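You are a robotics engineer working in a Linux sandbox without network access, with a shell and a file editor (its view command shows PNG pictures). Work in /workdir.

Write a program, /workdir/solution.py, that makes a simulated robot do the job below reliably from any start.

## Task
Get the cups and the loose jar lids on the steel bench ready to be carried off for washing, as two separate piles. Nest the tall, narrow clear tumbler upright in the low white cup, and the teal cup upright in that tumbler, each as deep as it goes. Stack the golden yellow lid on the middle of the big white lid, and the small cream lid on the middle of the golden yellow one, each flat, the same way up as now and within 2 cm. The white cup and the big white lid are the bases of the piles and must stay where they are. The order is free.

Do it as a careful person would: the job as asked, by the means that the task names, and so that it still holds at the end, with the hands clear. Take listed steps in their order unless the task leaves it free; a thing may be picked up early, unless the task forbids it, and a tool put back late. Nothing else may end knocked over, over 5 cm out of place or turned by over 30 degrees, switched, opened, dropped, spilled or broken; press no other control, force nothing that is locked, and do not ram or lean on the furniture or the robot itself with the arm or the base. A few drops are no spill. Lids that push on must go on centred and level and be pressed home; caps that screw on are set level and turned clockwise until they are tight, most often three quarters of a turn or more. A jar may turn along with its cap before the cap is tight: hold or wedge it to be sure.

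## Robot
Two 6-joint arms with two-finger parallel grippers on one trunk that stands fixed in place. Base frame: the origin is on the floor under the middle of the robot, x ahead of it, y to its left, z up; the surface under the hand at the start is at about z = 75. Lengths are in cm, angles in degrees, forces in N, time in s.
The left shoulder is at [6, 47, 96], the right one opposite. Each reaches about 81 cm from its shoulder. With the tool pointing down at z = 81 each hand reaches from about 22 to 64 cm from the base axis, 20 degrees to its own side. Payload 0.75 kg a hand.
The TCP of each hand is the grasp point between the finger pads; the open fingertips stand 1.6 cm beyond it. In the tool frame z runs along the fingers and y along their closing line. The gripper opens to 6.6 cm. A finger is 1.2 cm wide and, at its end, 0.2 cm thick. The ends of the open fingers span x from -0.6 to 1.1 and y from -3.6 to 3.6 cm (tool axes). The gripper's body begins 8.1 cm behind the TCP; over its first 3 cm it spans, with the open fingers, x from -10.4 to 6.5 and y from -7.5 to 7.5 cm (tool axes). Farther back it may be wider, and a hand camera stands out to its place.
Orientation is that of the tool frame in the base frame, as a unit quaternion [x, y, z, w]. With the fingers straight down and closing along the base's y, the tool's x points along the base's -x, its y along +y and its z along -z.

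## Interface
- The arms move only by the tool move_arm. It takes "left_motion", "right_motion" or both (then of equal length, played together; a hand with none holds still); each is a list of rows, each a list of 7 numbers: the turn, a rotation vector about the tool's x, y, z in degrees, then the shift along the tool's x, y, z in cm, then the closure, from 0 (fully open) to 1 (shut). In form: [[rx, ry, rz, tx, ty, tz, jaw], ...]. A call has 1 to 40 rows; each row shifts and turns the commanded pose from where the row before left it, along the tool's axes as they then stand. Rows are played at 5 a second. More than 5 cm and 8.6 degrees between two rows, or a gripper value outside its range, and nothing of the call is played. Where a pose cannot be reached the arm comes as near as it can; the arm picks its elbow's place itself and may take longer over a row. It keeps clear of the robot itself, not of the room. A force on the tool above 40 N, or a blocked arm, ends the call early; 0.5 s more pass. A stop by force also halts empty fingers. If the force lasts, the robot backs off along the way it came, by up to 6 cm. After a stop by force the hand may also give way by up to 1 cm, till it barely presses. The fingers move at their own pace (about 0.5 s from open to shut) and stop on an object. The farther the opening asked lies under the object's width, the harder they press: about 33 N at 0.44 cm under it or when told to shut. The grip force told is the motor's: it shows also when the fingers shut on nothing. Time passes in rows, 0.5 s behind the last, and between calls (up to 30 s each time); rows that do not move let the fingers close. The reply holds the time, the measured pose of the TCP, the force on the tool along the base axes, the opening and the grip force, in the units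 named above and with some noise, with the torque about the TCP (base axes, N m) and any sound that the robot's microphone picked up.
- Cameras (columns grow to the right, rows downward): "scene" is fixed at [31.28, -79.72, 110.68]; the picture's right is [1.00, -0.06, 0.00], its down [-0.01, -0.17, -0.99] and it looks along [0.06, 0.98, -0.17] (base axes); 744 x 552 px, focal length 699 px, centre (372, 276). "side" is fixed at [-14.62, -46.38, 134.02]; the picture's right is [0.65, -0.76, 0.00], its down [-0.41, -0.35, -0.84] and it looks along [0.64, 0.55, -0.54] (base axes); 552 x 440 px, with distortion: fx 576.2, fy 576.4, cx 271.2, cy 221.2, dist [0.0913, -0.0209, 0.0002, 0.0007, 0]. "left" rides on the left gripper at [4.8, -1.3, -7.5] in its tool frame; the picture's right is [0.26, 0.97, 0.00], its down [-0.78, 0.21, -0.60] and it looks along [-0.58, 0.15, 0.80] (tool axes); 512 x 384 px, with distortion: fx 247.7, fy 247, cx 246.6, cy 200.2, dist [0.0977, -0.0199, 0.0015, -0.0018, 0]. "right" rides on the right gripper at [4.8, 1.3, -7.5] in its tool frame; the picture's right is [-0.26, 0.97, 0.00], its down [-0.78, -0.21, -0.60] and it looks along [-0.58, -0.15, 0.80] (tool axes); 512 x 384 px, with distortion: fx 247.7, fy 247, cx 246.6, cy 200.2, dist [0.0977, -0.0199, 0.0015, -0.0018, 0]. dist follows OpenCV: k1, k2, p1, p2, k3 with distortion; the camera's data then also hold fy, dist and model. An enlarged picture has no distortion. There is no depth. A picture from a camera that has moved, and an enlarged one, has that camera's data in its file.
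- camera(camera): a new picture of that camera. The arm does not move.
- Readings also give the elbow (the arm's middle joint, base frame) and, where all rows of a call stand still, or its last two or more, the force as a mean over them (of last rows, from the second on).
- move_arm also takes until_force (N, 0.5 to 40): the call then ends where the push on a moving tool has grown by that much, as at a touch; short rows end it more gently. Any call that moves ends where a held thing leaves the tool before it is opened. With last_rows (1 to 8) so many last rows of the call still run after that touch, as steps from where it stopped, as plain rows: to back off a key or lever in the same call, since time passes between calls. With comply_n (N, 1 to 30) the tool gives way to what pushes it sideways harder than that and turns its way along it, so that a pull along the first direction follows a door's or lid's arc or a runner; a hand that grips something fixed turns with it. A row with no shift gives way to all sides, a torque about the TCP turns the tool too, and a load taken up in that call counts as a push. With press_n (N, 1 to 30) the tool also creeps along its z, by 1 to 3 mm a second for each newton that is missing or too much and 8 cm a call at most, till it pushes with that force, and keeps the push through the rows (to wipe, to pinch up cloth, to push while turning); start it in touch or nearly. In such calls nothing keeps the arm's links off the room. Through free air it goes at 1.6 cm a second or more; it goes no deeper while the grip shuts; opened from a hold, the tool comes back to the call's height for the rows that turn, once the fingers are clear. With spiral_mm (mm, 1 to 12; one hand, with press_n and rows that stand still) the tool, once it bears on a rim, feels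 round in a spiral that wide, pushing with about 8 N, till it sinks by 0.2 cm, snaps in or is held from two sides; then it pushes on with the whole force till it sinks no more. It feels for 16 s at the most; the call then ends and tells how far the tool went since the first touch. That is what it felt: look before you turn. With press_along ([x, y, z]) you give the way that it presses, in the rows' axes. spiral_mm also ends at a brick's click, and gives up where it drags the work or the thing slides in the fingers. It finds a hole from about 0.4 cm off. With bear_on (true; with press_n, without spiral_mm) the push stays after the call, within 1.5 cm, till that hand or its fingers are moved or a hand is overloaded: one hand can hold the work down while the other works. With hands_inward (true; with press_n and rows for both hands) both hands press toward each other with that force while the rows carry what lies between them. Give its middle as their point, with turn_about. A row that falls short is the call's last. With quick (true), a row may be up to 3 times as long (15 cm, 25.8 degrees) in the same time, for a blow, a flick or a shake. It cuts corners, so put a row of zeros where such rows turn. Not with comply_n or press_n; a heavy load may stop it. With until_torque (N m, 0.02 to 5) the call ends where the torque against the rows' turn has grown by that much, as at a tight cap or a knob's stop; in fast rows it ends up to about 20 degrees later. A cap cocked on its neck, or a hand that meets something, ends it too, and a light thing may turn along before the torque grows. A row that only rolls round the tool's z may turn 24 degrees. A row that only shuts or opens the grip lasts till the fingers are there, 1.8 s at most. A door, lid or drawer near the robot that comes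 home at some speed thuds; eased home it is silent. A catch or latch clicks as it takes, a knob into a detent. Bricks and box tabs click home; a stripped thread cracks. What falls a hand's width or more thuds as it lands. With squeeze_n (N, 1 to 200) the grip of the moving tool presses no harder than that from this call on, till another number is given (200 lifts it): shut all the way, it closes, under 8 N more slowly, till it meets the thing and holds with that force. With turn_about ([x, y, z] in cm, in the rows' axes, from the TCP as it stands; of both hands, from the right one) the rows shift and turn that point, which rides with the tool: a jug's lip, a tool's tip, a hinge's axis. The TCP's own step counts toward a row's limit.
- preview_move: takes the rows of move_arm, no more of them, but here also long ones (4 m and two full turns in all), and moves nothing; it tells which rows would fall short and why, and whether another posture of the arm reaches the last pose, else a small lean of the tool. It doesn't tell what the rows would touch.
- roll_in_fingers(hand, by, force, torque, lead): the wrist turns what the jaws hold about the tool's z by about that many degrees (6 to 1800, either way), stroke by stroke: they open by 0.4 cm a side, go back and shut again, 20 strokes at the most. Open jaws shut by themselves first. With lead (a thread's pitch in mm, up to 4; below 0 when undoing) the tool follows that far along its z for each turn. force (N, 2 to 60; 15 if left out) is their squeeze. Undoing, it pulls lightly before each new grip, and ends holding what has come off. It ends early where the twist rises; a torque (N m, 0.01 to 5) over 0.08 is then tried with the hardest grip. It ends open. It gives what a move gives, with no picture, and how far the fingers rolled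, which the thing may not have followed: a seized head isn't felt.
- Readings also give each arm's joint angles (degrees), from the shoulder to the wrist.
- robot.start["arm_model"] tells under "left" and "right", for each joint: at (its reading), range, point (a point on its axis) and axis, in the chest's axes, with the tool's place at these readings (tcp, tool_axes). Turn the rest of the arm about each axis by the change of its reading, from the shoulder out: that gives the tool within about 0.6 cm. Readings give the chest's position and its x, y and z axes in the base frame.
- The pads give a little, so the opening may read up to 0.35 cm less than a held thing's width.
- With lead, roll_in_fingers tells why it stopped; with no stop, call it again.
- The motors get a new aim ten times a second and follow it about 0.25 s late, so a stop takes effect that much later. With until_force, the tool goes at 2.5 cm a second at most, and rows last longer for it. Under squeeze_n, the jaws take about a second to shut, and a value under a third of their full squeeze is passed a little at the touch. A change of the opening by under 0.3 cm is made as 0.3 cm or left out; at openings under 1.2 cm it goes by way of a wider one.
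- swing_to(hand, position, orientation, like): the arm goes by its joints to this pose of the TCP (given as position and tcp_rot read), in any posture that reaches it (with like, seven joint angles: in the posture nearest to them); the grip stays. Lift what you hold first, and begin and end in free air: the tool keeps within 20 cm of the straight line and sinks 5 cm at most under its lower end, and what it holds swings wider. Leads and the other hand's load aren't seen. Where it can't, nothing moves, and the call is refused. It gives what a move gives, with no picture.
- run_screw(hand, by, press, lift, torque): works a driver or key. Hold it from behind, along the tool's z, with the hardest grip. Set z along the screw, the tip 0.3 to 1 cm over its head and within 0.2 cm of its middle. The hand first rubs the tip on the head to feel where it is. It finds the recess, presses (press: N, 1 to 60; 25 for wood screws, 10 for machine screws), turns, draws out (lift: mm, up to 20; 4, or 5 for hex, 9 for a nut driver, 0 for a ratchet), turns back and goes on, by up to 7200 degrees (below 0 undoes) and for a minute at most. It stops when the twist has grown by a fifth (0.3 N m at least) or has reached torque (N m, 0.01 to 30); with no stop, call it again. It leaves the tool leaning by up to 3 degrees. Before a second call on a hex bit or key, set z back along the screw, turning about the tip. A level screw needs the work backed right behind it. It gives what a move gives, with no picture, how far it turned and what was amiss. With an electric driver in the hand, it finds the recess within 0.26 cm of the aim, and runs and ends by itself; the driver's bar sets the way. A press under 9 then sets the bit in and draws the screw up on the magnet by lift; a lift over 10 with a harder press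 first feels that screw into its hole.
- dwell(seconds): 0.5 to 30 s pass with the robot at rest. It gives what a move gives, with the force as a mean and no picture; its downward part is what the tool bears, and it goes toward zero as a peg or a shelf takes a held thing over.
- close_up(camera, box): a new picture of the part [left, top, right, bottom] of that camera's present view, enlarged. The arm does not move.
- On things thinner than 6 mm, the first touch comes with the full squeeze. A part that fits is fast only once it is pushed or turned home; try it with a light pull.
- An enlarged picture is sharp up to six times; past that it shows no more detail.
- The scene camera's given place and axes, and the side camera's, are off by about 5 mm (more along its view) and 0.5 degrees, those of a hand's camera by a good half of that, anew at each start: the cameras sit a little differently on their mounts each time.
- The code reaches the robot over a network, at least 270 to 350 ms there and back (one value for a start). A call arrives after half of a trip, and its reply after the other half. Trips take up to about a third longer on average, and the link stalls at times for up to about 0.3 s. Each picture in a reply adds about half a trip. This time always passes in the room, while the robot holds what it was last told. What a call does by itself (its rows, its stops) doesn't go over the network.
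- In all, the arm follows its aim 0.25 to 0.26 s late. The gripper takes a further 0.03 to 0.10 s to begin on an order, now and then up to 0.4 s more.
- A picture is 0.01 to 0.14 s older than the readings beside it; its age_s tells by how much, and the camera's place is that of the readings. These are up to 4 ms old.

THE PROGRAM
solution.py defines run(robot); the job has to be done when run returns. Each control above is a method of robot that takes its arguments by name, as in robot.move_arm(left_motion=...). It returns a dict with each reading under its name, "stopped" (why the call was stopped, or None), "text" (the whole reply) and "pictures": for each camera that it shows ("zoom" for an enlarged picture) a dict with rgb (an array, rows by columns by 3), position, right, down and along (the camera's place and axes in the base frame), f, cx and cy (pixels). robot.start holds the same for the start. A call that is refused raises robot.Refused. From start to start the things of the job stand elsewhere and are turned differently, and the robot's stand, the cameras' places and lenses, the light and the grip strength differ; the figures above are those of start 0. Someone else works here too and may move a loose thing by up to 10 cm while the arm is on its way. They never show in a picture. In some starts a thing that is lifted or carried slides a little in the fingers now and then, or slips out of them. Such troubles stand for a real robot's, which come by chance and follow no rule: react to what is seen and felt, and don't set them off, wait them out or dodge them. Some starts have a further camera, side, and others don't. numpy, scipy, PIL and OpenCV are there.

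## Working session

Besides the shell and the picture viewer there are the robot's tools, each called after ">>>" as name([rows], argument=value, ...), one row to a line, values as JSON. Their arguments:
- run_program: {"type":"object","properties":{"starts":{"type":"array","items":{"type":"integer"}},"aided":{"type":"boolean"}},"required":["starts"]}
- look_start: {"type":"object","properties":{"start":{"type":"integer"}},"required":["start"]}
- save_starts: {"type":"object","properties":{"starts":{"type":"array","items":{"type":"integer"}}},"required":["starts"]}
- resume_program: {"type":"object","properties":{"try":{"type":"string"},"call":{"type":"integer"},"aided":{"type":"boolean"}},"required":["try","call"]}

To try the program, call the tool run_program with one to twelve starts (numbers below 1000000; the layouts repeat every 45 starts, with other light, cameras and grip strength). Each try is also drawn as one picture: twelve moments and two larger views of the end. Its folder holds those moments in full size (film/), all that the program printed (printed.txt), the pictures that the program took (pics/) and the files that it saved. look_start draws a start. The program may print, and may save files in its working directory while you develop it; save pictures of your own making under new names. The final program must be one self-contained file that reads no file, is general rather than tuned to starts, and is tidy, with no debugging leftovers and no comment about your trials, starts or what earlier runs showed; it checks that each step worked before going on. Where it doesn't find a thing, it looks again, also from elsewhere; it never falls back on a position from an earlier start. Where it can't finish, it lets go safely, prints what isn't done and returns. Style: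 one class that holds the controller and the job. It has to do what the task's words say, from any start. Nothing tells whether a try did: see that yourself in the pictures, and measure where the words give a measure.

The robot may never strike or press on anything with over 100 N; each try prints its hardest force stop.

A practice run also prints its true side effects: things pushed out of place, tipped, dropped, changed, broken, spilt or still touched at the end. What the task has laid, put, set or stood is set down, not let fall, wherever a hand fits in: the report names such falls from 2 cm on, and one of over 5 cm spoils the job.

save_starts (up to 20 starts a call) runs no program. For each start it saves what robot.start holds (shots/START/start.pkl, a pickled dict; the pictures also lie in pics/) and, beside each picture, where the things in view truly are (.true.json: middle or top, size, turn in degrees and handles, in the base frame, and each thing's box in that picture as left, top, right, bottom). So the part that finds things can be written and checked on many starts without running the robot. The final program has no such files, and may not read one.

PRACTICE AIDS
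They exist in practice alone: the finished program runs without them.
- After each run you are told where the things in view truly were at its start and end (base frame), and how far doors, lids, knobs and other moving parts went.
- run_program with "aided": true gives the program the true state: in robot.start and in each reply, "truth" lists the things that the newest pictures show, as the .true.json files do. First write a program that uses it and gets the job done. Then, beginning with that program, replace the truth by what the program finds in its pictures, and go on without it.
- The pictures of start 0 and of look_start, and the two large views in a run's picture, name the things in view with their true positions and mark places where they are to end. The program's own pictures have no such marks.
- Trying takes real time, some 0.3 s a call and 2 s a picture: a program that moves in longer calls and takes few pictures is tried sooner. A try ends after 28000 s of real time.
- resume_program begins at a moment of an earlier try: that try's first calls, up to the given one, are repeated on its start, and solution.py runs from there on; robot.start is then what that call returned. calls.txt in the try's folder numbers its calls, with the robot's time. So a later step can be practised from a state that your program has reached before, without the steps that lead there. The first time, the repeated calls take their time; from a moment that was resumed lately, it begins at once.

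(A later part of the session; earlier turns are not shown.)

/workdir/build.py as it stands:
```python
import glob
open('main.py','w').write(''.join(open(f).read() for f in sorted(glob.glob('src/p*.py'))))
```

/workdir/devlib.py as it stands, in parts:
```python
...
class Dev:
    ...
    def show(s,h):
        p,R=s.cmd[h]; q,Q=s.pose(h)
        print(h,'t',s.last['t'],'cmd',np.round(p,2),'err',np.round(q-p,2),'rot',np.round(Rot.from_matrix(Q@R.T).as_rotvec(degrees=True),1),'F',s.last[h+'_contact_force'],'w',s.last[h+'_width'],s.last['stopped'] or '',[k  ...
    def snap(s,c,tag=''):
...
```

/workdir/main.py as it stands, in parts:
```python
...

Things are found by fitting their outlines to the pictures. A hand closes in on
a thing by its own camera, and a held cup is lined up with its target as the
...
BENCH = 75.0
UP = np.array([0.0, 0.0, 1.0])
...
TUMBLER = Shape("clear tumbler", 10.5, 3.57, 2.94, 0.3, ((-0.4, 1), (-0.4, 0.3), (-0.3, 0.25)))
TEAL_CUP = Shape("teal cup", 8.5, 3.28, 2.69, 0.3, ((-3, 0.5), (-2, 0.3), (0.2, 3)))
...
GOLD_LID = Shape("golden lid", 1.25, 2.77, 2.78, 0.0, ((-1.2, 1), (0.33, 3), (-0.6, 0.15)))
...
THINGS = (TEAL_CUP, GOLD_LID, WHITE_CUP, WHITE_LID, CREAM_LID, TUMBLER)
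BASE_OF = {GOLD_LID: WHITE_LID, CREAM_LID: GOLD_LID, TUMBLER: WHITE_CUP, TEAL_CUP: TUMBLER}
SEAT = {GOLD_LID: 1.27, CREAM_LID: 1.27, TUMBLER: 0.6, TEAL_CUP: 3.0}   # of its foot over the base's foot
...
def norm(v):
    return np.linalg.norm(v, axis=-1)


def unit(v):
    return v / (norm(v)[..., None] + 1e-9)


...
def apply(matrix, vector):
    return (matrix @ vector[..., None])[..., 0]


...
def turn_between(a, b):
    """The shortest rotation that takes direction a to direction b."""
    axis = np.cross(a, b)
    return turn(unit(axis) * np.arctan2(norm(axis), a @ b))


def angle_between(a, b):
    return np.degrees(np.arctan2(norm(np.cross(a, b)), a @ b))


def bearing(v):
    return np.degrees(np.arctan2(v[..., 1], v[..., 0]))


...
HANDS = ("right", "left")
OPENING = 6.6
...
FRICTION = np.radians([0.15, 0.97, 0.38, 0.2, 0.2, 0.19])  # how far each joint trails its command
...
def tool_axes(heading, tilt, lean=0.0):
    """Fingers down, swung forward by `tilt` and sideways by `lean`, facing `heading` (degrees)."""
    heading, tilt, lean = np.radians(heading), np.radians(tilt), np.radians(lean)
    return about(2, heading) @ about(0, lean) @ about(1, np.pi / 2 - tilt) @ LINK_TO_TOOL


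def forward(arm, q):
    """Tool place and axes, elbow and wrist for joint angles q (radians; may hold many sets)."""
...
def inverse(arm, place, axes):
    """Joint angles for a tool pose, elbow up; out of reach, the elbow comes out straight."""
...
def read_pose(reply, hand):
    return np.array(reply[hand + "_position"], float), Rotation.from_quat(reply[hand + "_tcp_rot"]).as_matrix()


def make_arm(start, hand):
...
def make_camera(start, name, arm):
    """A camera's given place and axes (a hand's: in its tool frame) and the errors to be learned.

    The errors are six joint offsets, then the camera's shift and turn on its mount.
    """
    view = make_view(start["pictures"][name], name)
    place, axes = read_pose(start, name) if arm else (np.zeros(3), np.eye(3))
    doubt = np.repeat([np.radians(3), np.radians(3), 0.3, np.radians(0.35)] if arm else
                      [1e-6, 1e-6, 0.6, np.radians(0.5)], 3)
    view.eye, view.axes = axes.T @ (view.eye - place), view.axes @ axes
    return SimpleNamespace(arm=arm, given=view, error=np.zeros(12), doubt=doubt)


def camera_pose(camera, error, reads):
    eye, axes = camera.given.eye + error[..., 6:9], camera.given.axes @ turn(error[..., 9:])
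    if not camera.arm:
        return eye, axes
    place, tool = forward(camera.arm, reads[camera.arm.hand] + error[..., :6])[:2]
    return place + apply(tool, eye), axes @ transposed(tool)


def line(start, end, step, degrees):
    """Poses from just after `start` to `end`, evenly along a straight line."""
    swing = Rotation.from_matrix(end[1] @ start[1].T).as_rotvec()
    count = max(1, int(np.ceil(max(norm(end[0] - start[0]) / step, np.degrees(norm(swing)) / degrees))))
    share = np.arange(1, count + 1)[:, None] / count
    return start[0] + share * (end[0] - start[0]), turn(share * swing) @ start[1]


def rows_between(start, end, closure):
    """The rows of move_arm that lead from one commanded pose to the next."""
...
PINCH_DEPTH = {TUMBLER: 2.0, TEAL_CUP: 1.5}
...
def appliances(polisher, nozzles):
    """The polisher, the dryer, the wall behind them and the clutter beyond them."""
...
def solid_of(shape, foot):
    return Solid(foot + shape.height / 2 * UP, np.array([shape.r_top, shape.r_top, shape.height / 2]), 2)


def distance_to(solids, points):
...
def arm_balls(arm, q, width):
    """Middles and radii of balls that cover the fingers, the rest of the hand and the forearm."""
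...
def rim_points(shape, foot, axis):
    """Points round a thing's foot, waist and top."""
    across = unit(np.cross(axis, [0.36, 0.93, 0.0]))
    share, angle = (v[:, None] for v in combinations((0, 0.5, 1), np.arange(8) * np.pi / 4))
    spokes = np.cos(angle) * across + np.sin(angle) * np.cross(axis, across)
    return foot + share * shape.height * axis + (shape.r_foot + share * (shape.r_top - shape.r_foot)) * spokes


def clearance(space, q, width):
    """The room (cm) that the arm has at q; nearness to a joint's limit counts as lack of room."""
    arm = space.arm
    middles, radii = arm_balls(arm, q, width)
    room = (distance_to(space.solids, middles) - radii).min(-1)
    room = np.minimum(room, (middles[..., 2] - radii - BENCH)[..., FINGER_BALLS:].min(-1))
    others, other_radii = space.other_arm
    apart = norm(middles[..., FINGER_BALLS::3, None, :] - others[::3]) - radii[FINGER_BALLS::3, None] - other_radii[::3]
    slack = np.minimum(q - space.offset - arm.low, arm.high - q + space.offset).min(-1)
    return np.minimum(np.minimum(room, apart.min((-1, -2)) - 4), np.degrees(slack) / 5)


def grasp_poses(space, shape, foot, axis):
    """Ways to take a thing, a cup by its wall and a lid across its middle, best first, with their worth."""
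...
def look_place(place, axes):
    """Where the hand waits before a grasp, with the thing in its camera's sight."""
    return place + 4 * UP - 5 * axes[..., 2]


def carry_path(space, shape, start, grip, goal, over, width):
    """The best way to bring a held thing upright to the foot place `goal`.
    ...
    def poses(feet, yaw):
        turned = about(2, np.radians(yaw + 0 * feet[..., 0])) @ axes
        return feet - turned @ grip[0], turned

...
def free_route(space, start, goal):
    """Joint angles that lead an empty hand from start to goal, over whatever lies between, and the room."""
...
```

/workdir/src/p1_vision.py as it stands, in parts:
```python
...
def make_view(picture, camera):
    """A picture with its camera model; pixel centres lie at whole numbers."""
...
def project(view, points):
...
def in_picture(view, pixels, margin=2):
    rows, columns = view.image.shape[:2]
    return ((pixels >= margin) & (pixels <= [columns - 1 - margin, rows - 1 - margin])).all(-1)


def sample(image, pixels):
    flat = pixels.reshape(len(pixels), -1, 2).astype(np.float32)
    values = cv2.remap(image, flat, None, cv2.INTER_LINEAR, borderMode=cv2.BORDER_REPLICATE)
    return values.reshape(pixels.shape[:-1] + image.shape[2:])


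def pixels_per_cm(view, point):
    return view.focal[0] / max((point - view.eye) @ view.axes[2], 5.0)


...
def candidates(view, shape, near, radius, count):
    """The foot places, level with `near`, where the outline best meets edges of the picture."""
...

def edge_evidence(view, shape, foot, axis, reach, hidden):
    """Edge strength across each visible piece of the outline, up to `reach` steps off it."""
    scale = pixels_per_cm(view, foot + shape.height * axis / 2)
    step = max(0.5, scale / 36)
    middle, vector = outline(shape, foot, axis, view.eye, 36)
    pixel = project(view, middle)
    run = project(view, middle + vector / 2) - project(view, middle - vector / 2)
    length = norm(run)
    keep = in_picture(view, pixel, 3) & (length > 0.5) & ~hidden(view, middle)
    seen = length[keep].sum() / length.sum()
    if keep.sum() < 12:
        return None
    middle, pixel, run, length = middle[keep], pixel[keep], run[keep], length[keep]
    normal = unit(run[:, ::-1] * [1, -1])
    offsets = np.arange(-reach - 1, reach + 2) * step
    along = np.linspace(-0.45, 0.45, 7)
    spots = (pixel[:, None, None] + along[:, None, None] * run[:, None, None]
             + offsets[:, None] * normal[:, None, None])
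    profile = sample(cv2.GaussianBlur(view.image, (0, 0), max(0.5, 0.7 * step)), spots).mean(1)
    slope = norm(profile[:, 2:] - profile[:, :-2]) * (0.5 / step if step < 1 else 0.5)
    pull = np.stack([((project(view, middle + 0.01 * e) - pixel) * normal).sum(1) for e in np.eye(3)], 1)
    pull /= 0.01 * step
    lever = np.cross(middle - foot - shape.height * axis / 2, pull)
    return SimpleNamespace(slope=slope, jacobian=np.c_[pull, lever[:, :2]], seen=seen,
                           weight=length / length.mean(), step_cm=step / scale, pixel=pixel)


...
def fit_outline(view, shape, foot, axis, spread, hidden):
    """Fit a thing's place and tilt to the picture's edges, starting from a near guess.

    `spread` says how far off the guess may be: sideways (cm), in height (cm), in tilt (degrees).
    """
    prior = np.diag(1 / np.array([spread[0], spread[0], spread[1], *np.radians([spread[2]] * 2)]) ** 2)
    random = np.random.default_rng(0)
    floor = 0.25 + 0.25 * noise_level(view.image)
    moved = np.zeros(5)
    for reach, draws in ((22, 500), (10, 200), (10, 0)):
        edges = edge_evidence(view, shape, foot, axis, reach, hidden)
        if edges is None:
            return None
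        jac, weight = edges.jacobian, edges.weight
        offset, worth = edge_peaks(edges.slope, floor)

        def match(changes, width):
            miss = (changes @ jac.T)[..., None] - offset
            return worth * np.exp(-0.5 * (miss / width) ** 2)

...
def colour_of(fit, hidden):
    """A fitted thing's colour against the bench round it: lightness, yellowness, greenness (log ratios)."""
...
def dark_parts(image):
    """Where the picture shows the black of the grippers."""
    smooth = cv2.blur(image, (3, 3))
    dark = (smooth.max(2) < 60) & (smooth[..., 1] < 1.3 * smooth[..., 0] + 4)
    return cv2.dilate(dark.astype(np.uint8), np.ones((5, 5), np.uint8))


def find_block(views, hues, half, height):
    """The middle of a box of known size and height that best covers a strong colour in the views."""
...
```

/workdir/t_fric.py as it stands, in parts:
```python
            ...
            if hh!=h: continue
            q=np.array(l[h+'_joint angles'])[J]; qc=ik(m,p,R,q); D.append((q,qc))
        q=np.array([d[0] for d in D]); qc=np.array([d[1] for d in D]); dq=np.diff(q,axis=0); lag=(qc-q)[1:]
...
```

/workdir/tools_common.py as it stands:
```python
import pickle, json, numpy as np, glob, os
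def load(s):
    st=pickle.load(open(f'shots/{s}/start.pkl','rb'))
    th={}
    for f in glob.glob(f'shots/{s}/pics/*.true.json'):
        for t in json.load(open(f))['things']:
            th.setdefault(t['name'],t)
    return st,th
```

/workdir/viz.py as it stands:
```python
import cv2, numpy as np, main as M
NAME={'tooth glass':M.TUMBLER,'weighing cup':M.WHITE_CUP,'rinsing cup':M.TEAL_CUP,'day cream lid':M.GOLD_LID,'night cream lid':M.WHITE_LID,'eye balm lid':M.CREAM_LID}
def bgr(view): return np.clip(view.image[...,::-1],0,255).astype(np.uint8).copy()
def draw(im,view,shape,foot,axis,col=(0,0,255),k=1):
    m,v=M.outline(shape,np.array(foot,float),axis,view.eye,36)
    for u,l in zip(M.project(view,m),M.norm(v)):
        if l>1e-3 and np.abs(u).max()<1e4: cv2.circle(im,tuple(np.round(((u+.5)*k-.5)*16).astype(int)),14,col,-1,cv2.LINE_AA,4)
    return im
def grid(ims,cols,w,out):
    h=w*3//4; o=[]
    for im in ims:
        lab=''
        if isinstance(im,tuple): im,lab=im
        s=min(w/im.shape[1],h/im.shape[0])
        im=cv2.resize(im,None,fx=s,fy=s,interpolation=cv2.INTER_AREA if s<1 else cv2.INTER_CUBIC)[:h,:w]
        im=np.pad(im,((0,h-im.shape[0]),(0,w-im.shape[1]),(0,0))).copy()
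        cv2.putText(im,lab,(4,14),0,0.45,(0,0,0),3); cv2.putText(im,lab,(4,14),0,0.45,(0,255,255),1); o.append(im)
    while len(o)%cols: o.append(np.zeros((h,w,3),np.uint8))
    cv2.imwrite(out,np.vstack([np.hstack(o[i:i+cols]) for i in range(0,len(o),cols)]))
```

```bash
cd /workdir && cat > t_plan.py <<'E'
import sys,time
from tools_common import *
from viz import *
from main import *
from multiprocessing import Pool
np.set_printoptions(precision=1,suppress=True,linewidth=200)
def plan(arms,fixed,feet,shape,hand):
    arm=arms[hand]; other=arms['left' if hand=='right' else 'right']; base=BASE_OF[shape]
    oq=inverse(other,np.array([28,other.side*30,108.]),tool_axes(-other.side*60,25))
    def space(*skip): return SimpleNamespace(arm=arm,offset=np.zeros(6),other_arm=arm_balls(other,oq,6.6),solids=fixed+[solid_of(s,f) for s,f in feet.items() if s not in skip])
    pile=[base]+([BASE_OF[base]] if base in BASE_OF else [])
    best=None
    for n,g in enumerate(grasp_poses(space(shape),shape,feet[shape],UP)[:40]):
        if best and g.room-g.cost<=best[0]: break
        grip=g.axes.T@(feet[shape]-g.place),g.axes.T@UP
        c=carry_path(space(shape,*pile),shape,(g.place,g.axes),grip,feet[base]+SEAT[shape]*UP,solid_of(base,feet[base]),0.5 if shape.wall else 5.6)
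        w=min(g.room,c.room)-g.cost-c.cost
        if not best or w>best[0]: best=(w,g,c,n)
    return best
def job(s):
    st,th=load(s)
    if any(n not in th for n in NAME): return f'{s} missing'
    feet={sh:np.array(th[n]['centre'][:2]+[75.]) for n,sh in NAME.items()}
    off=feet[GOLD_LID]-[44,0,75]; fixed=appliances(off+[58,19,85],off+[54.5,-42,94.5])
    arms={h:make_arm(st,h) for h in HANDS}; o=f'{s:2d} '; t=time.time()
    for shape in BASE_OF:
        bs={h:plan(arms,fixed,feet,shape,h) for h in (HANDS if not shape.wall else ['right'])}
        h=max(bs,key=lambda h:bs[h][0]); w,g,c,n=bs[h]
        o+='| %s %s room %.1f/%.1f t%2.0f h%4.0f z%2.0f '%(shape.name[:3],h[0],g.room,c.room,angle_between(-g.axes[:,2],UP),bearing(-g.axes[:,0]),c.poses[0][0][2]-g.place[2])
        feet[shape]=feet[BASE_OF[shape]]+SEAT[shape]*UP
    return o+'%.0fs'%(time.time()-t)
if __name__=='__main__':
    with Pool(2) as P: print('\n'.join(P.map(job,range(30),1)))
E
OMP_NUM_THREADS=1 python3 t_plan.py
```

```text
 0 | gol r room 2.7/3.0 t35 h  21 z 3 | cre l room 2.3/3.0 t 0 h-137 z 4 | cle r room 3.0/3.0 t 0 h  29 z 8 | tea r room 3.0/3.0 t30 h  37 z13 2s
 1 | gol l room 2.6/3.0 t35 h  16 z 3 | cre l room 2.4/3.0 t30 h  21 z 4 | cle r room 3.0/3.0 t 0 h  40 z 8 | tea r room 3.0/3.0 t15 h  55 z13 2s
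 2 | gol r room 2.8/3.0 t35 h  14 z 3 | cre l room 2.8/3.0 t30 h -62 z 4 | cle r room 3.0/3.0 t 0 h  32 z 8 | tea r room 3.0/3.0 t10 h  25 z13 1s
 3 | gol l room 2.2/3.0 t35 h -21 z 3 | cre l room 2.3/3.0 t 0 h-137 z 4 | cle r room 3.0/3.0 t 0 h   1 z 8 | tea r room 3.0/3.0 t 0 h  29 z13 1s
 4 | gol l room 2.2/3.0 t35 h -36 z 6 | cre l room 2.3/3.0 t 0 h-137 z 4 | cle r room 3.0/3.0 t 0 h  60 z 8 | tea r room 3.0/3.0 t15 h -10 z13 2s
 5 | gol r room 2.8/3.0 t35 h  21 z 3 | cre l room 2.3/3.0 t 0 h-137 z 4 | cle r room 3.0/3.0 t 0 h  30 z 8 | tea r room 3.0/3.0 t15 h  22 z13 2s
 6 | gol r room 2.7/3.0 t35 h  21 z 3 | cre l room 2.3/3.0 t 0 h-137 z 4 | cle r room 3.0/3.0 t 0 h  74 z 8 | tea r room 3.0/3.0 t 0 h  40 z13 2s
 7 | gol l room 2.5/3.0 t35 h  16 z 3 | cre l room 2.4/3.0 t30 h  21 z 4 | cle r room 2.7/3.0 t20 h  44 z 8 | tea r room 3.0/3.0 t45 h  22 z13 2s
 8 | gol l room 2.6/3.0 t35 h -33 z 6 | cre l room 2.2/2.9 t25 h -59 z 4 | cle r room 3.0/3.0 t 0 h  55 z 8 | tea r room 3.0/3.0 t45 h  53 z13 2s
 9 | gol r room 2.4/3.0 t35 h  -1 z 3 | cre l room 2.8/3.0 t30 h -62 z 4 | cle r room 3.0/3.0 t15 h  26 z 8 | tea r room 3.0/3.0 t 0 h  33 z13 2s
10 | gol r room 2.8/3.0 t35 h  18 z 3 | cre l room 2.6/3.0 t30 h  17 z 4 | cle r room 3.0/3.0 t 0 h  33 z 8 | tea r room 3.0/3.0 t25 h  19 z13 2s
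11 | gol r room 2.8/3.0 t35 h  14 z 3 | cre l room 2.8/3.0 t30 h -62 z 4 | cle r room 3.0/3.0 t 0 h  51 z 8 | tea r room 3.0/3.0 t40 h  49 z13 2s
12 | gol l room 2.3/2.8 t35 h -29 z 3 | cre l room 2.7/3.0 t30 h -55 z 4 | cle r room 3.0/3.0 t 0 h  36 z 8 | tea r room 3.0/3.0 t25 h  28 z13 2s
13 | gol r room 2.8/2.8 t35 h  18 z 3 | cre l room 1.9/2.9 t 0 h-133 z 4 | cle r room 3.0/3.0 t 0 h  30 z 8 | tea r room 3.0/3.0 t25 h  27 z13 2s
14 | gol l room 2.5/3.0 t35 h  16 z 3 | cre l room 2.6/3.0 t40 h -69 z 4 | cle r room 3.0/3.0 t 0 h  34 z 8 | tea r room 2.2/3.0 t40 h  59 z13 2s
15 | gol l room 2.3/2.8 t35 h -36 z10 | cre l room 2.3/2.9 t 0 h-137 z 4 | cle r room 3.0/3.0 t 0 h  36 z 8 | tea r room 3.0/3.0 t 0 h  27 z13 5s
16 | gol r room 2.8/3.0 t35 h  14 z 3 | cre l room 2.8/3.0 t30 h -62 z 4 | cle r room 3.0/3.0 t 0 h  26 z 8 | tea r room 3.0/3.0 t15 h  26 z13 1s
17 | gol r room 2.8/3.0 t35 h  14 z 3 | cre l room 2.8/3.0 t30 h -62 z 4 | cle r room 3.0/3.0 t 0 h  17 z 8 | tea r room 3.0/3.0 t30 h  14 z13 1s
18 | gol l room 2.3/2.8 t35 h -36 z 3 | cre l room 2.3/3.0 t 0 h-137 z 4 | cle r room 3.0/2.9 t 0 h  73 z 8 | tea r room 3.0/3.0 t 0 h  63 z13 2s
19 | gol l room 2.6/2.8 t35 h -33 z 3 | cre l room 2.6/3.0 t30 h  17 z 4 | cle r room 3.0/3.0 t 5 h  40 z 8 | tea r room 2.8/3.0 t35 h  54 z13 3s
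20 | gol l room 2.2/2.9 t35 h -14 z 3 | cre l room 2.4/3.0 t30 h  21 z 4 | cle r room 3.0/3.0 t 0 h  77 z 8 | tea r room 3.0/3.0 t15 h  43 z13 3s
21 | gol r room 2.8/3.0 t35 h  18 z 3 | cre l room 2.6/3.0 t 0 h-141 z 4 | cle r room 3.0/3.0 t 0 h  25 z 8 | tea r room 2.4/3.0 t40 h  50 z13 2s
22 | gol l room 1.9/2.5 t35 h -33 z 3 | cre l room 2.6/3.0 t30 h  17 z 4 | cle r room 3.0/3.0 t 0 h  33 z 8 | tea r room 3.0/3.0 t10 h  16 z13 3s
23 | gol l room 2.2/3.0 t35 h -29 z 6 | cre l room 2.4/3.0 t30 h  21 z 4 | cle r room 3.0/3.0 t 0 h  62 z 8 | tea r room 3.0/3.0 t20 h  44 z13 2s
24 | gol l room 1.5/2.5 t30 h -36 z 3 | cre l room 2.3/3.0 t 0 h-137 z 4 | cle r room 3.0/3.0 t 0 h  46 z 8 | tea r room 3.0/3.0 t 0 h  16 z13 3s
25 | gol r room 2.8/3.0 t35 h  21 z 3 | cre l room 2.3/3.0 t 0 h-137 z 4 | cle r room 3.0/3.0 t 0 h  33 z 8 | tea r room 3.0/3.0 t35 h  41 z13 2s
26 | gol r room 2.7/3.0 t35 h  21 z 3 | cre l room 2.3/3.0 t 0 h-137 z 4 | cle r room 3.0/3.0 t 0 h  39 z 8 | tea r room 3.0/3.0 t 0 h  44 z13 2s
27 | gol l room 2.6/2.8 t35 h -33 z 3 | cre l room 1.9/2.9 t 0 h-133 z 4 | cle r room 3.0/3.0 t 0 h  47 z 8 | tea r room 3.0/3.0 t 0 h  42 z13 2s
28 | gol l room 2.6/3.0 t35 h -33 z 6 | cre l room 2.2/2.9 t25 h -58 z 4 | cle r room 3.0/3.0 t 0 h  28 z 8 | tea r room 2.7/3.0 t45 h  20 z13 6s
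29 | gol l room 2.3/2.8 t35 h -33 z 3 | cre l room 2.6/3.0 t30 h  17 z 4 | cle r room 3.0/3.0 t 0 h  36 z 8 | tea r room 3.0/3.0 t20 h  35 z13 2s
```

```bash
cd /workdir && python3 - <<'E'
v=open('src/p1_vision.py').read()
v=v.replace('''def edge_evidence(view, shape, foot, axis, reach, hidden):
    """Edge strength across each visible piece of the outline, up to `reach` steps off it."""
    scale = pixels_per_cm(view, foot + shape.height * axis / 2)
    step = max(0.5, scale / 36)
''','''def edge_evidence(view, shape, foot, axis, reach, step_cm, hidden):
    """Edge strength across each visible piece of the outline, up to `reach` steps off it."""
    step = max(0.5, step_cm * pixels_per_cm(view, foot + shape.height * axis / 2))
''').replace('''    return SimpleNamespace(slope=slope, jacobian=np.c_[pull, lever[:, :2]], seen=seen,
                           weight=length / length.mean(), step_cm=step / scale, pixel=pixel)
''','''    return SimpleNamespace(slope=slope, jacobian=np.c_[pull, lever[:, :2]], seen=seen, weight=length / length.mean())
''').replace('''    for reach, draws in ((22, 500), (10, 200), (10, 0)):
        edges = edge_evidence(view, shape, foot, axis, reach, hidden)
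''','''    for reach, step_cm, draws in ((22, 0.07, 500), (16, 0.028, 300), (10, 0.028, 0)):
        edges = edge_evidence(view, shape, foot, axis, reach, step_cm, hidden)
''')
open('src/p1_vision.py','w').write(v)
a=open('src/p2_arm.py').read()
a=a.replace("given=view, error=np.zeros(12), doubt=doubt)","given=view, value=np.zeros(12), guess=np.zeros(12), doubt=doubt)")
a=a.replace("and the errors to be learned.\n\n    The errors are","and the errors to be learned.\n\n    Its value holds them:").replace("Its value holds them: six joint offsets, then the camera's shift and turn on its mount.","Its value holds the errors: six joint offsets, then the camera's shift and turn on its mount.")
open('src/p2_arm.py','w').write(a)
p=open('src/p3_plan.py').read()
p=p.replace("np.degrees(slack) / 5)","np.degrees(slack) / 3)")
open('src/p3_plan.py','w').write(p)
E
cat > src/p2b_adjust.py <<'E'


# ------------------------------------------------------------- calibration

STANDING = (20.0, 0.02, 0.1)   # how freely a mark may shift (cm), rise (cm) and tilt (degrees)
LAID = (1.0, 1.0, 4.0)
HELD = (1.0, 1.0, 6.0)


def make_mark(shape, foot, axis, freedom, arm=None):
    """A thing's foot and axis for as long as it does not move; with an arm, in that tool's frame."""
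    doubt = np.array([freedom[0], freedom[0], freedom[1]] + [np.radians(freedom[2])] * 3)
    return SimpleNamespace(shape=shape, arm=arm, freedom=freedom, value=np.r_[foot, axis], guess=np.r_[foot, axis],
                           doubt=doubt, fits=[])


def misses(cameras, marks, values):
    """By how many standard deviations each sighting is missed, for many sets of values at once."""
    errors = {name: values[:, 12 * i:12 * i + 12] for i, name in enumerate(cameras)}
    poses, found = {}, []
    for mark, value in zip(marks, np.split(values[:, 12 * len(cameras):], len(marks), 1)):
        for fit in mark.fits:
            view, axis = fit.view, unit(value[:, 3:])
            middle = value[:, :3] + mark.shape.height / 2 * axis
            if mark.arm:
                place, tool = forward(mark.arm, view.reads[mark.arm.hand] + errors[mark.arm.hand][:, :6])[:2]
                middle, axis = place + apply(tool, middle), apply(tool, axis)
            if id(view) not in poses:
                poses[id(view)] = camera_pose(cameras[view.camera], errors[view.camera], view.reads)
            eye, axes = poses[id(view)]
            back = fit.axes.T @ axes
            miss = np.c_[fit.eye + apply(back, middle - eye) - fit.middle, np.cross(fit.axis, apply(back, axis))[:, :2]]
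            found.append((miss - fit.beyond) @ fit.weights.T)
    return np.stack(found, 1)


def adjust(cameras, marks):
    """Solve for the cameras' and joints' errors and the marks together; stray sightings count little."""
    unknowns = [*cameras.values(), *marks]
    value, guess, doubt = (np.concatenate([getattr(u, key) for u in unknowns]) for key in ("value", "guess", "doubt"))
    nudges = 1e-5 * np.eye(len(value) + 1, len(value), -1)
    for tolerance in (40, 15, 6, 3, 3):
        miss = misses(cameras, marks, value + nudges)
        miss = (miss / np.hypot(1, norm(miss[0]) / tolerance)[:, None]).reshape(len(miss), -1)
        slopes = (miss[1:] - miss[0]) / 1e-5 * doubt[:, None]
        value -= doubt * np.linalg.solve(slopes @ slopes.T + np.eye(len(value)), slopes @ miss[0] + (value - guess) / doubt)
    for unknown, part in zip(unknowns, np.split(value, np.cumsum([len(u.value) for u in unknowns]))):
        unknown.value = part
E
cat > src/p4_job.py <<'E'


# --------------------------------------------------------------------- job

WORK_AREA = np.array([46.0, -5.0, BENCH])
CHANCE = 0.42         # the support that an outline finds among mere clutter


class GiveUp(Exception):
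    pass


class Job:
    def __init__(self, robot):
        self.robot = robot
        self.arms = {hand: make_arm(robot.start, hand) for hand in HANDS}
        self.cameras = {name: make_camera(robot.start, name, self.arms.get(name)) for name in robot.start["pictures"]}
        self.marks = {}       # where each thing is now
        self.past = []        # where things were before; their sightings still tell the errors
        self.fixtures = []

    def say(self, *words):
        pass

    # ---- what is where

    def joints(self, arm):
        return arm.read + self.cameras[arm.hand].value[:6]

    def pose(self, arm):
        return forward(arm, self.joints(arm))[:2]

    def where(self, shape):
        """A thing's foot and axis."""
        mark = self.marks[shape]
        place, axes = self.pose(mark.arm) if mark.arm else (0.0, np.eye(3))
        return place + axes @ mark.value[:3], axes @ unit(mark.value[3:])

    def mark(self, shape, foot, axis, freedom, arm=None):
        """Begin a new mark for a thing that has moved or may have."""
        old = self.marks.get(shape)
        if old and old.fits and not old.arm:
            self.past.append(old)
        if arm:
            place, axes = self.pose(arm)
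            foot, axis = axes.T @ (foot - place), axes.T @ axis
        self.marks[shape] = make_mark(shape, foot, axis, freedom, arm)

    def adjust(self):
        adjust(self.cameras, self.past + list(self.marks.values()))

    def other(self, arm):
        return self.arms["left" if arm.hand == "right" else "right"]

    def pile(self, shape):
        """The things that share a thing's place on the bench, itself included."""
        foot = self.where(shape)[0]
        return [s for s in self.marks if s == shape
                or not self.marks[s].arm and norm((self.where(s)[0] - foot)[:2]) < 2.5]

    def solids(self, *left_out):
        return self.fixtures + [solid_of(s, self.where(s)[0]) for s in self.marks if s not in left_out]

    def space(self, arm, *left_out, other_joints=None):
        other = self.other(arm)
        other_joints = self.joints(other) if other_joints is None else other_joints
        return SimpleNamespace(arm=arm, offset=self.cameras[arm.hand].value[:6], solids=self.solids(*left_out),
                               other_arm=arm_balls(other, other_joints, OPENING))

    # ---- looking

    def picture(self, name, focus=()):
        """A new view from a camera, enlarged round the things in `focus`; None if they are out of its sight."""
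        camera = self.cameras[name]
        if focus:
            whole = SimpleNamespace(**vars(camera.given))
            whole.eye, whole.axes = camera_pose(camera, camera.value, {h: a.read for h, a in self.arms.items()})
            points = np.concatenate([rim_points(s, *self.where(s)) for s in focus])
            pixels = project(whole, points)
            if in_picture(whole, pixels).mean() < 0.3:
                return None
            margin, size = 2.5 * pixels_per_cm(whole, points.mean(0)), whole.image.shape[1::-1]
            box = np.clip([pixels.min(0) - margin, pixels.max(0) + margin], 0, size)
            picture = self.robot.close_up(camera=name, box=[int(v) for v in box.ravel()])["pictures"]["zoom"]
        else:
            picture = self.robot.camera(camera=name)["pictures"][name]
        view = make_view(picture, name)
        if camera.arm:
            axes = view.axes.T @ camera.given.axes
            camera.arm.read = inverse(camera.arm, view.eye - axes @ camera.given.eye, axes)
            view.dark = dark_parts(view.image)
        view.reads = {hand: arm.read for hand, arm in self.arms.items()}
        view.widths = {hand: arm.width for hand, arm in self.arms.items()}
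        return view

    def aim(self, view):
        """Put a view where its camera truly was, as far as that is known by now."""
        camera = self.cameras[view.camera]
        view.eye, view.axes = camera_pose(camera, camera.value, view.reads)
        return view

    def slack(self, view):
        """How far off (cm) a view may still show things."""
        count = sum(fit.view.camera == view.camera for mark in self.marks.values() for fit in mark.fits)
        return 0.35 + (2.0 if view.camera in HANDS else 0.8) / (1 + count)

    def screen(self, view, shape):
        """A test for points of a thing that the arms or other things hide in a view."""
        solids = self.solids(shape, TUMBLER)
        balls = [arm_balls(arm, view.reads[hand] + self.cameras[hand].value[:6], view.widths[hand])
                 for hand, arm in self.arms.items() if hand != view.camera]
        middles, radii = (np.concatenate(part) for part in zip(*balls))
        steps = np.r_[0.5, 1, 1.7, 2.5:50:2.0]

        def hidden(view, points):
            way, far = unit(view.eye - points), norm(view.eye - points)[:, None]
            on_the_way = points[:, None] + np.minimum(steps, far)[..., None] * way[:, None]
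            to_ball = middles - points[:, None]
            along = np.clip((to_ball * way[:, None]).sum(-1), 0, far)
            blocked = (distance_to(solids, on_the_way) < -0.3).any(1)
            blocked |= (norm(to_ball - along[..., None] * way[:, None]) < radii).any(1)
            if view.camera in HANDS:
                blocked |= sample(view.dark, project(view, points)[:, None])[:, 0] > 0
            return blocked
        return hidden

    def fit(self, view, shape, foot, axis, freedom=(0, 0, 0), plain=True):
        """A thing's outline fitted in a view, with its merit: positive where it is likely there."""
        slack, hidden = self.slack(view), self.screen(view, shape)
        fit = fit_outline(view, shape, foot, axis, np.hypot(np.array([1, 0.6, 1.5]) * slack, freedom), hidden)
        if not fit or fit.seen < 0.25:
            return None
        fit.colour = colour_of(fit, hidden)
        low, high = np.array(shape.colour).T
        right_colour = not plain or ((low <= fit.colour) & (fit.colour <= high)).all()
        fit.merit = fit.seen * ((fit.support if right_colour else 0.25) - CHANCE)
        fit.good = right_colour and fit.support > 0.5
        return fit

    def search(self, shape, views, near, radius):
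        """Find a thing on the bench at the place on which the views agree best. Tells whether it did."""
        views = [self.aim(view) for view in views]
        fits = [self.fit(view, shape, foot, UP) for view in views for foot in candidates(view, shape, near, radius, 5)]
        fits = sorted((fit for fit in fits if fit and fit.good), key=lambda fit: -fit.merit)
        others, tried, best = self.solids(shape), [], (0.3, None, None)
        for lead in fits[:16]:
            sight = lead.middle - lead.eye
            middle = lead.eye + sight * (BENCH + shape.height / 2 - lead.eye[2]) / sight[2]
            foot = middle - shape.height / 2 * UP
            if distance_to(others, foot + 0.5 * UP) < shape.r_foot - 1.5 or any(norm(foot - t) < 1 for t in tried):
                continue
            tried.append(foot)
            group = []
            for view in views:
                reach = 2 * (self.slack(view) + self.slack(lead.view))
                close = [fit for fit in fits
                         if fit.view is view and norm(np.cross(unit(fit.middle - view.eye), middle - view.eye)) < reach]
                group.append(close[0] if close else self.fit(view, shape, foot, UP))
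            merit = sum(fit.merit for fit in group if fit)
            group = [fit for fit in group if fit and fit.good]
            self.say("  hypothesis", shape.name, foot, merit, len(group))
            if merit > best[0] and len(group) >= 2:
                best = merit, foot, group
        if best[2]:
            self.mark(shape, best[1], UP, STANDING)
            self.marks[shape].fits = best[2]
            self.adjust()
        return bool(best[2])

    def follow(self, shape, views):
        """Fit a thing where it should be. Tells whether it is there, or None if the views cannot tell."""
        mark, (foot, axis) = self.marks[shape], self.where(shape)
        plain = len(self.pile(shape)) == 1
        freedom = (0, 0, 0) if mark.fits else np.minimum(mark.freedom, HELD)
        fits = [fit for view in views if (fit := self.fit(self.aim(view), shape, foot, axis, freedom, plain))]
        good = [fit for fit in fits if fit.good]
        self.say("  follow", shape.name, *[f"{f.view.camera}:{f.support:.2f}/{f.seen:.2f}{'' if f.good else '!'}" for f in fits])
        if not good or sum(fit.merit for fit in fits) < 0:
            return False if sum(fit.seen for fit in fits) > 0.8 else None
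        if mark.fits:
            slopes = np.concatenate([fit.weights[:, :2] for fit in good])
            off = np.concatenate([fit.weights @ (np.r_[fit.middle - foot - shape.height / 2 * axis, 0, 0] + fit.beyond)
                                  for fit in good])
            shift = np.linalg.solve(slopes.T @ slopes + 4 * np.eye(2), slopes.T @ off)
            if norm(shift) > 0.5:
                self.say("  shifted", shape.name, shift)
                self.mark(shape, foot + np.r_[shift, 0], axis, mark.freedom)
        self.marks[shape].fits += good
        return True

    def look(self, *focus):
        """Take new pictures and bring the marks up to date. Returns what follow() says of each thing."""
        for shape, mark in list(self.marks.items()):
            if mark.arm:
                self.mark(shape, *self.where(shape), HELD, mark.arm)
        views = [self.picture(name, focus if name in HANDS else tuple(self.marks)) for name in self.cameras]
        self.views = views = [view for view in views if view]
        there = {}
        for shape in THINGS:
            order = sorted(self.pile(shape), key=lambda s: self.where(s)[0][2])
            if shape in (order[0], order[-1]):
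                there[shape] = self.follow(shape, views)
        self.adjust()
        for shape, seen in there.items():
            if seen is False and not self.marks[shape].arm:
                self.find_again(shape)
        return there

    def find_again(self, shape):
        views = [self.picture(name) for name in self.cameras]
        if not self.search(shape, views, np.r_[self.where(shape)[0][:2], BENCH], 13):
            self.say("NOT FOUND", shape.name)

    def survey(self):
        """Look over the bench from several poses, find everything and learn the arms' errors."""
        for arm in sorted(self.arms.values(), key=lambda arm: arm.side * self.pose(arm)[0][1]):
            place, axes = self.pose(arm)
            self.glide(arm, [(np.r_[place[:2], max(place[2], 110)], axes)], 4)
            self.swing(arm, np.array([27, 20 * arm.side, 110.0]), tool_axes(-30 * arm.side, 0))
        views = [self.picture(name) for name in self.cameras]
        for arm in self.arms.values():
            for x, y, z, heading, tilt in ((40, 12, 105, 70, 5), (30, 17, 103, -8, 8), (27, 26, 108, 45, 20)):
                self.glide(arm, [(np.array([x, y * arm.side, z]), tool_axes(-heading * arm.side, tilt))], 4)
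                views.append(self.picture(arm.hand))
        for shape in THINGS:
            if not self.search(shape, views, WORK_AREA, (26, 30)):
                raise GiveUp(f"the {shape.name} was not found")
        polisher = find_block([self.aim(view) for view in views], (-15, 14), (9, 10, 10), BENCH + 10)
        nozzles = find_block(views, (18, 36), (5.5, 8.3, 3.5), BENCH + 19.5)
        if polisher is None or nozzles is None:
            raise GiveUp("the appliances next to the cups were not found")
        self.fixtures = appliances(polisher, nozzles)
        for shape, mark in self.marks.items():
            mark.fits = [fit for view in views if (fit := self.fit(view, shape, *self.where(shape))) and fit.good] or mark.fits
        self.adjust()
        self.views = views

    # ---- moving

    def note(self, reply):
        for hand, arm in self.arms.items():
            arm.read, arm.width = inverse(arm, *read_pose(reply, hand)), reply[hand + "_width"]
        self.reply = reply
        return not reply["stopped"]

    def swing(self, arm, place, axes):
        """Go to a read pose by the robot's own path; afterwards the commanded pose is known exactly."""
        orientation = Rotation.from_matrix(axes).as_quat().tolist()
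        self.note(self.robot.swing_to(hand=arm.hand, position=place.tolist(), orientation=orientation,
                                      like=self.robot.start[arm.hand + "_joint angles"]))
        arm.command = place, axes

    def drive(self, arm, path, free=True):
        """Lead an arm through true joint angles, aiming past each by what weight and friction take off.

        In `free` air, what is left over corrects those amounts. Tells whether the move ran to its end.
        """
        aims, way, last = [], np.zeros(6), arm.read
        for q in path - self.cameras[arm.hand].value[:6]:
            way, last = np.where(np.abs(q - last) > 2e-4, np.sign(q - last), way), q
            aims.append(q - arm.sag + way * arm.friction)
        rows = []
        for aim in aims + [aims[-1], aims[-1], last - arm.sag]:
            pose = forward(arm, aim)[:2]
            rows += rows_between(arm.command, pose, arm.closure)
            arm.command = pose
        for first in range(0, len(rows), 40):
            if not self.note(self.robot.move_arm(**{arm.hand + "_motion": rows[first:first + 40]})):
                self.say("STOPPED", self.reply["stopped"])
                arm.command = forward(arm, arm.read - arm.sag)[:2]
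                return False
        miss = np.clip(arm.read - last, -0.015, 0.015)
        if free:
            arm.sag += 0.4 * miss
            arm.friction = np.clip(arm.friction - 0.4 * way * miss, 0.4 * FRICTION, 2 * FRICTION)
        self.say("  drive", arm.hand, len(rows), self.pose(arm)[0] - forward(arm, path[-1])[0], np.degrees(miss), self.reply[arm.hand + "_contact_force"], arm.width)
        return True

    def glide(self, arm, poses, step, free=True):
        """Move the tool along straight lines through poses, `step` cm in a fifth of a second."""
        stops = [self.pose(arm), *poses]
        legs = [inverse(arm, *line(a, b, step, 2 * step + 1)) for a, b in zip(stops, stops[1:])]
        return self.drive(arm, np.concatenate(legs), free)

    def settle(self, arm, pose, within=0.15):
        """Correct the tool's place until the readings put it where it should be."""
        for _ in range(3):
            if norm(self.pose(arm)[0] - pose[0]) < within or not self.glide(arm, [pose], 0.5):
                break

    def travel(self, arm, place, axes):
        """Bring an empty hand to a pose, round whatever is in the way."""
        path, room = free_route(self.space(arm), self.joints(arm), inverse(arm, place, axes))
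        self.say(" travel", arm.hand, place, room)
        return self.drive(arm, path)

    def post(self, arm, target):
        """A pose well to its own side from which a hand watches a place."""
        place = np.array([28, arm.side * np.clip(arm.side * target[1] + 30, 14, 34), 107])
        axes = tool_axes(0, 0)
        for _ in range(3):
            sight = target - place - axes @ self.cameras[arm.hand].given.eye
            axes = tool_axes(bearing(sight), max(angle_between(sight, -UP) - 20, 0))
        return place, axes

    def grip(self, arm, closure):
        arm.closure = closure
        self.note(self.robot.move_arm(**{arm.hand + "_motion": [[0.0] * 6 + [closure]] * 2}))
        self.say(" grip", arm.hand, closure, arm.width, self.reply[arm.hand + "_finger_force"], self.reply[arm.hand + "_contact_force"])

    # ---- taking and putting

    def goal(self, shape):
        foot, axis = self.where(BASE_OF[shape])
        return foot + SEAT[shape] * axis

    def carry_plan(self, arm, shape, start, grip, other_joints=None):
        base = BASE_OF[shape]
        space = self.space(arm, shape, *self.pile(base), other_joints=other_joints)
        return carry_path(space, shape, start, grip, self.goal(shape), solid_of(base, self.where(base)[0]),
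                          0.5 if shape.wall else 2 * shape.r_top)

    def choose_grasp(self, shape):
        """The arm and the grasp that leave most room for taking a thing and for putting it."""
        foot, axis = self.where(shape)
        best = None
        for arm in self.arms.values():
            post = self.post(self.other(arm), (foot + self.goal(shape)) / 2)
            watcher = inverse(self.other(arm), *post)
            for grasp in grasp_poses(self.space(arm, *self.pile(shape), other_joints=watcher), shape, foot, axis)[:25]:
                if best and grasp.room - grasp.cost <= best.worth:
                    break
                grip = grasp.axes.T @ (foot - grasp.place), grasp.axes.T @ axis
                carry = self.carry_plan(arm, shape, (grasp.place, grasp.axes), grip, watcher)
                grasp.arm, grasp.post, grasp.room = arm, post, min(grasp.room, carry.room)
                grasp.worth = grasp.room - grasp.cost - carry.cost
                if not best or grasp.worth > best.worth:
                    best = grasp
        return best

    def take(self, shape):
        """Grip a thing and lift it a little. Returns the arm that holds it, or None."""
        foot = self.where(shape)[0]
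        grasp = self.choose_grasp(shape)
        arm, axes = grasp.arm, grasp.axes
        self.say("TAKE", shape.name, arm.hand, grasp.room, bearing(-axes[:, 0]), angle_between(axes[:, 2], -UP), axes.T @ (foot - grasp.place))
        if not (self.travel(self.other(arm), *grasp.post) and self.travel(arm, look_place(grasp.place, axes), axes)):
            return None
        there = self.look(shape)
        shift = self.where(shape)[0] - foot
        if not there[shape] or norm(shift) > 1.0:
            return None
        place = grasp.place + shift
        self.glide(arm, [(place + 3 * UP, axes)], 1.5)
        self.glide(arm, [(place, axes)], 0.75)
        self.settle(arm, (place, axes))
        self.grip(arm, 1.0)
        self.mark(shape, *self.where(shape), HELD, arm)
        self.glide(arm, [(place + 2 * UP, axes)], 0.5)
        self.look(shape)
        return arm

    def upright(self, arm, shape, foot):
        """The tool pose that holds a thing upright with its foot at a place."""
        axes = turn_between(self.where(shape)[1], UP) @ self.pose(arm)[1]
        return foot - axes @ self.marks[shape].value[:3], axes

    def put(self, arm, shape):
        base, value = BASE_OF[shape], self.marks[shape].value
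        carry = self.carry_plan(arm, shape, self.pose(arm), (value[:3], unit(value[3:])))
        self.say("PUT", shape.name, carry.room, carry.cost)
        self.glide(arm, carry.poses, 1.5)
        for _ in range(3):
            self.look(shape, base)
            hover = np.r_[self.goal(shape)[:2], self.where(base)[0][2] + base.height + 0.8]
            off = self.where(shape)[0] - hover
            self.say(" off", off)
            pose = self.upright(arm, shape, hover)
            self.glide(arm, [pose], 0.5)
            self.settle(arm, pose)
            if norm(off[:2]) < 0.4:
                break
        low = self.goal(shape)
        if shape == TEAL_CUP:
            low[2] = self.where(base)[0][2] + base.height + PINCH_DEPTH[shape] + 0.2 - shape.height
        self.glide(arm, [self.upright(arm, shape, low)], 0.6, False)
        self.grip(arm, 0.7 if shape.wall else 0.0)
        self.mark(shape, self.goal(shape), UP, LAID)
        place, axes = self.pose(arm)
        self.glide(arm, [(place + 3 * UP, axes)], 0.75)
        arm.closure = 0.0
        self.glide(arm, [(look_place(place, axes), axes)], 1.5)
        self.look(shape, base)

    def run(self):
        self.survey()
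        for shape in BASE_OF:
            for _ in range(3):
                arm = self.take(shape)
                if arm:
                    self.put(arm, shape)
                    break
        for arm in self.arms.values():
            self.travel(arm, *self.post(arm, WORK_AREA))


def run(robot):
    Job(robot).run()
E
cat > dev.py <<'E'
"""Development wrapper: logs against the truth, saves overlays."""
import sys, time, pickle, traceback, os
sys.path.insert(0,'/workdir')
import main as M, viz
from main import *
cv2.setNumThreads(1)
np.set_printoptions(precision=2,suppress=True,linewidth=200)
SH={v:k for k,v in viz.NAME.items()}
class Spy:
    def __init__(s,robot): s._r=robot; s.start=robot.start; s.Refused=robot.Refused; s.truth={t['name']:t for t in robot.start.get('truth') or []}; s.n=0; s.t=0; s.tape=[]
    def __getattr__(s,k):
        f=getattr(s._r,k)
        def g(**kw):
            r=f(**kw); s.n+=1; s.t=r.get('t',s.t)
            for t in r.get('truth') or []: s.truth[t['name']]=t
            if 'sound' in r.get('text','') or 'fall short' in r.get('text',''):
                s.job.say('   TEXT',[l for l in r['text'].split('\n') if 'sound' in l or 'short' in l])
            return r
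        return g
class Dev(Job):
    def __init__(s,robot):
        s.log=open('log.txt','w'); s.spy=Spy(robot); s.spy.job=s; s.k=0; s.t0=time.process_time(); super().__init__(s.spy)
    def say(s,*w):
        print(f'{s.spy.n:3d} {s.spy.t:5.0f}',*[f'{x:.2f}' if isinstance(x,float) else x for x in w],file=s.log,flush=True)
    def report(s,tag,shapes=None):
        o=[]
        for sh in shapes or s.marks:
            t=s.spy.truth.get(SH[sh]); f,a=s.where(sh); c=f+sh.height/2*a
            if t: o.append(f"{sh.name[:7]} err{c-t['centre']} tilt {angle_between(a,UP):.1f}/{t['tilt']} z{t['foot_top_z'][0]}")
            else: o.append(f"{sh.name[:7]} {f} tilt {angle_between(a,UP):.1f}")
        s.say(' ==',tag,' | '.join(o))
        ims=[]
        for v in s.views:
            s.aim(v); im=viz.bgr(v)
            for sh in s.marks: viz.draw(im,v,sh,*s.where(sh),(0,0,255) if any(f.view is v for f in s.marks[sh].fits) else (255,0,0))
            ims.append((im,f'{s.spy.n} {tag} {v.camera}'))
        viz.grid(ims,4,480,f'look{s.k:02d}.jpg'); s.k+=1
    def survey(s):
        super().survey(); s.report('survey')
        s.say('fixtures',s.fixtures[0].middle,s.fixtures[5].middle,[s.spy.truth.get(k,{}).get('centre') for k in ('shoe polisher','shoe dryer')],'cpu',time.process_time()-s.t0)
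        for n,c in s.cameras.items(): s.say(n,np.degrees(c.value[:6]),c.value[6:9],np.degrees(c.value[9:]))
    def look(s,*focus,**kw):
        r=super().look(*focus,**kw); s.report('look',focus); return r
def run(robot):
    j=Dev(robot)
    try: j.run()
    except Exception: j.say(traceback.format_exc()); print(traceback.format_exc()[-600:])
    j.say('cpu',time.process_time()-j.t0)
    for n,c in j.cameras.items(): j.say(n,np.degrees(c.value[:6]),c.value[6:9],np.degrees(c.value[9:]))
E
cat > solution.py <<'E'
import os
os.environ['OMP_NUM_THREADS']=os.environ['OPENBLAS_NUM_THREADS']='1'
import sys; sys.path.insert(0,'/workdir')
from dev import run
E
python3 build.py && python3 -c "import dev"
```

```text
(no output)
```

>>> run_program(starts=[0], aided=true)

```text
start 0: the program ran to its end; ended at 278 s after 148 calls; force stops 0; side effects: none; picture: runs/007_start0/film.png
truly, at the start (base frame, cm): tooth glass middle [50.1, -22.7, 80.3], turned -96.0 degrees; weighing cup middle [36.0, -15.4, 78.0], turned 20.0 degrees; rinsing cup middle [58.1, -7.3, 79.3], turned 14.0 degrees; day cream lid middle [44.0, 0.0, 75.6], turned 90.0 degrees; night cream lid middle [32.0, 2.0, 75.6], turned 90.0 degrees; eye balm lid middle [40.0, 10.0, 75.6], turned 90.0 degrees; shoe polisher switch middle [48.5, 23.0, 85.0], slid to 0.0 (shut 0.0, open 2.2); polishing brush middle [58.0, 4.3, 87.0], turned to -0.0 degrees (shut 0.0, open 360.0); shoe dryer middle [48.5, -42.0, 87.5], turned -90.0 degrees; shoe polisher middle [58.0, 19.0, 85.0], turned -90.0 degrees
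truly, at the end (base frame, cm): tooth glass middle [36.3, -15.3, 80.7], turned -104.0 degrees; weighing cup middle [36.0, -15.4, 78.0], turned 20.0 degrees; rinsing cup middle [36.3, -15.3, 84.2], turned 21.0 degrees; day cream lid middle [32.0, 2.0, 76.9], turned 90.0 degrees; night cream lid middle [32.2, 2.2, 75.6], turned 90.0 degrees; eye balm lid middle [32.1, 2.0, 78.2], turned 90.0 degrees; shoe polisher switch middle [48.5, 23.0, 85.0], slid to 0.0 (shut 0.0, open 2.2); left ankle boot middle [32.0, 52.0, 84.3], turned 90.0 degrees; shoe polisher middle [58.0, 19.0, 85.0], turned -90.0 degrees; dehumidifier switch middle [51.5, 55.0, 108.0], slid to 0.0 (shut 0.0, open 2.0); shoe dryer middle [48.5, -42.0, 87.5], turned -90.0 degrees; polishing brush middle [58.0, 4.3, 87.0], turned to -0.0 degrees (shut 0.0, open 360.0)
truly, parts that move: shoe polisher switch slides from 0 (shut) to 22 (open) mm: 0 at the start, 0 to 0 on the way, 0 at the end; polishing brush turns from 0 (shut) to 360 (open) degrees: -0 at the start, -0 to -0 on the way, -0 at the end; dehumidifier switch slides from 0 (shut) to 20 (open) mm: 0 at the start, 0 to 0 on the way, 0 at the end
/workdir/main.py:233: RuntimeWarning: invalid value encountered in scalar divide
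  seen = length[keep].sum() / length.sum()
```

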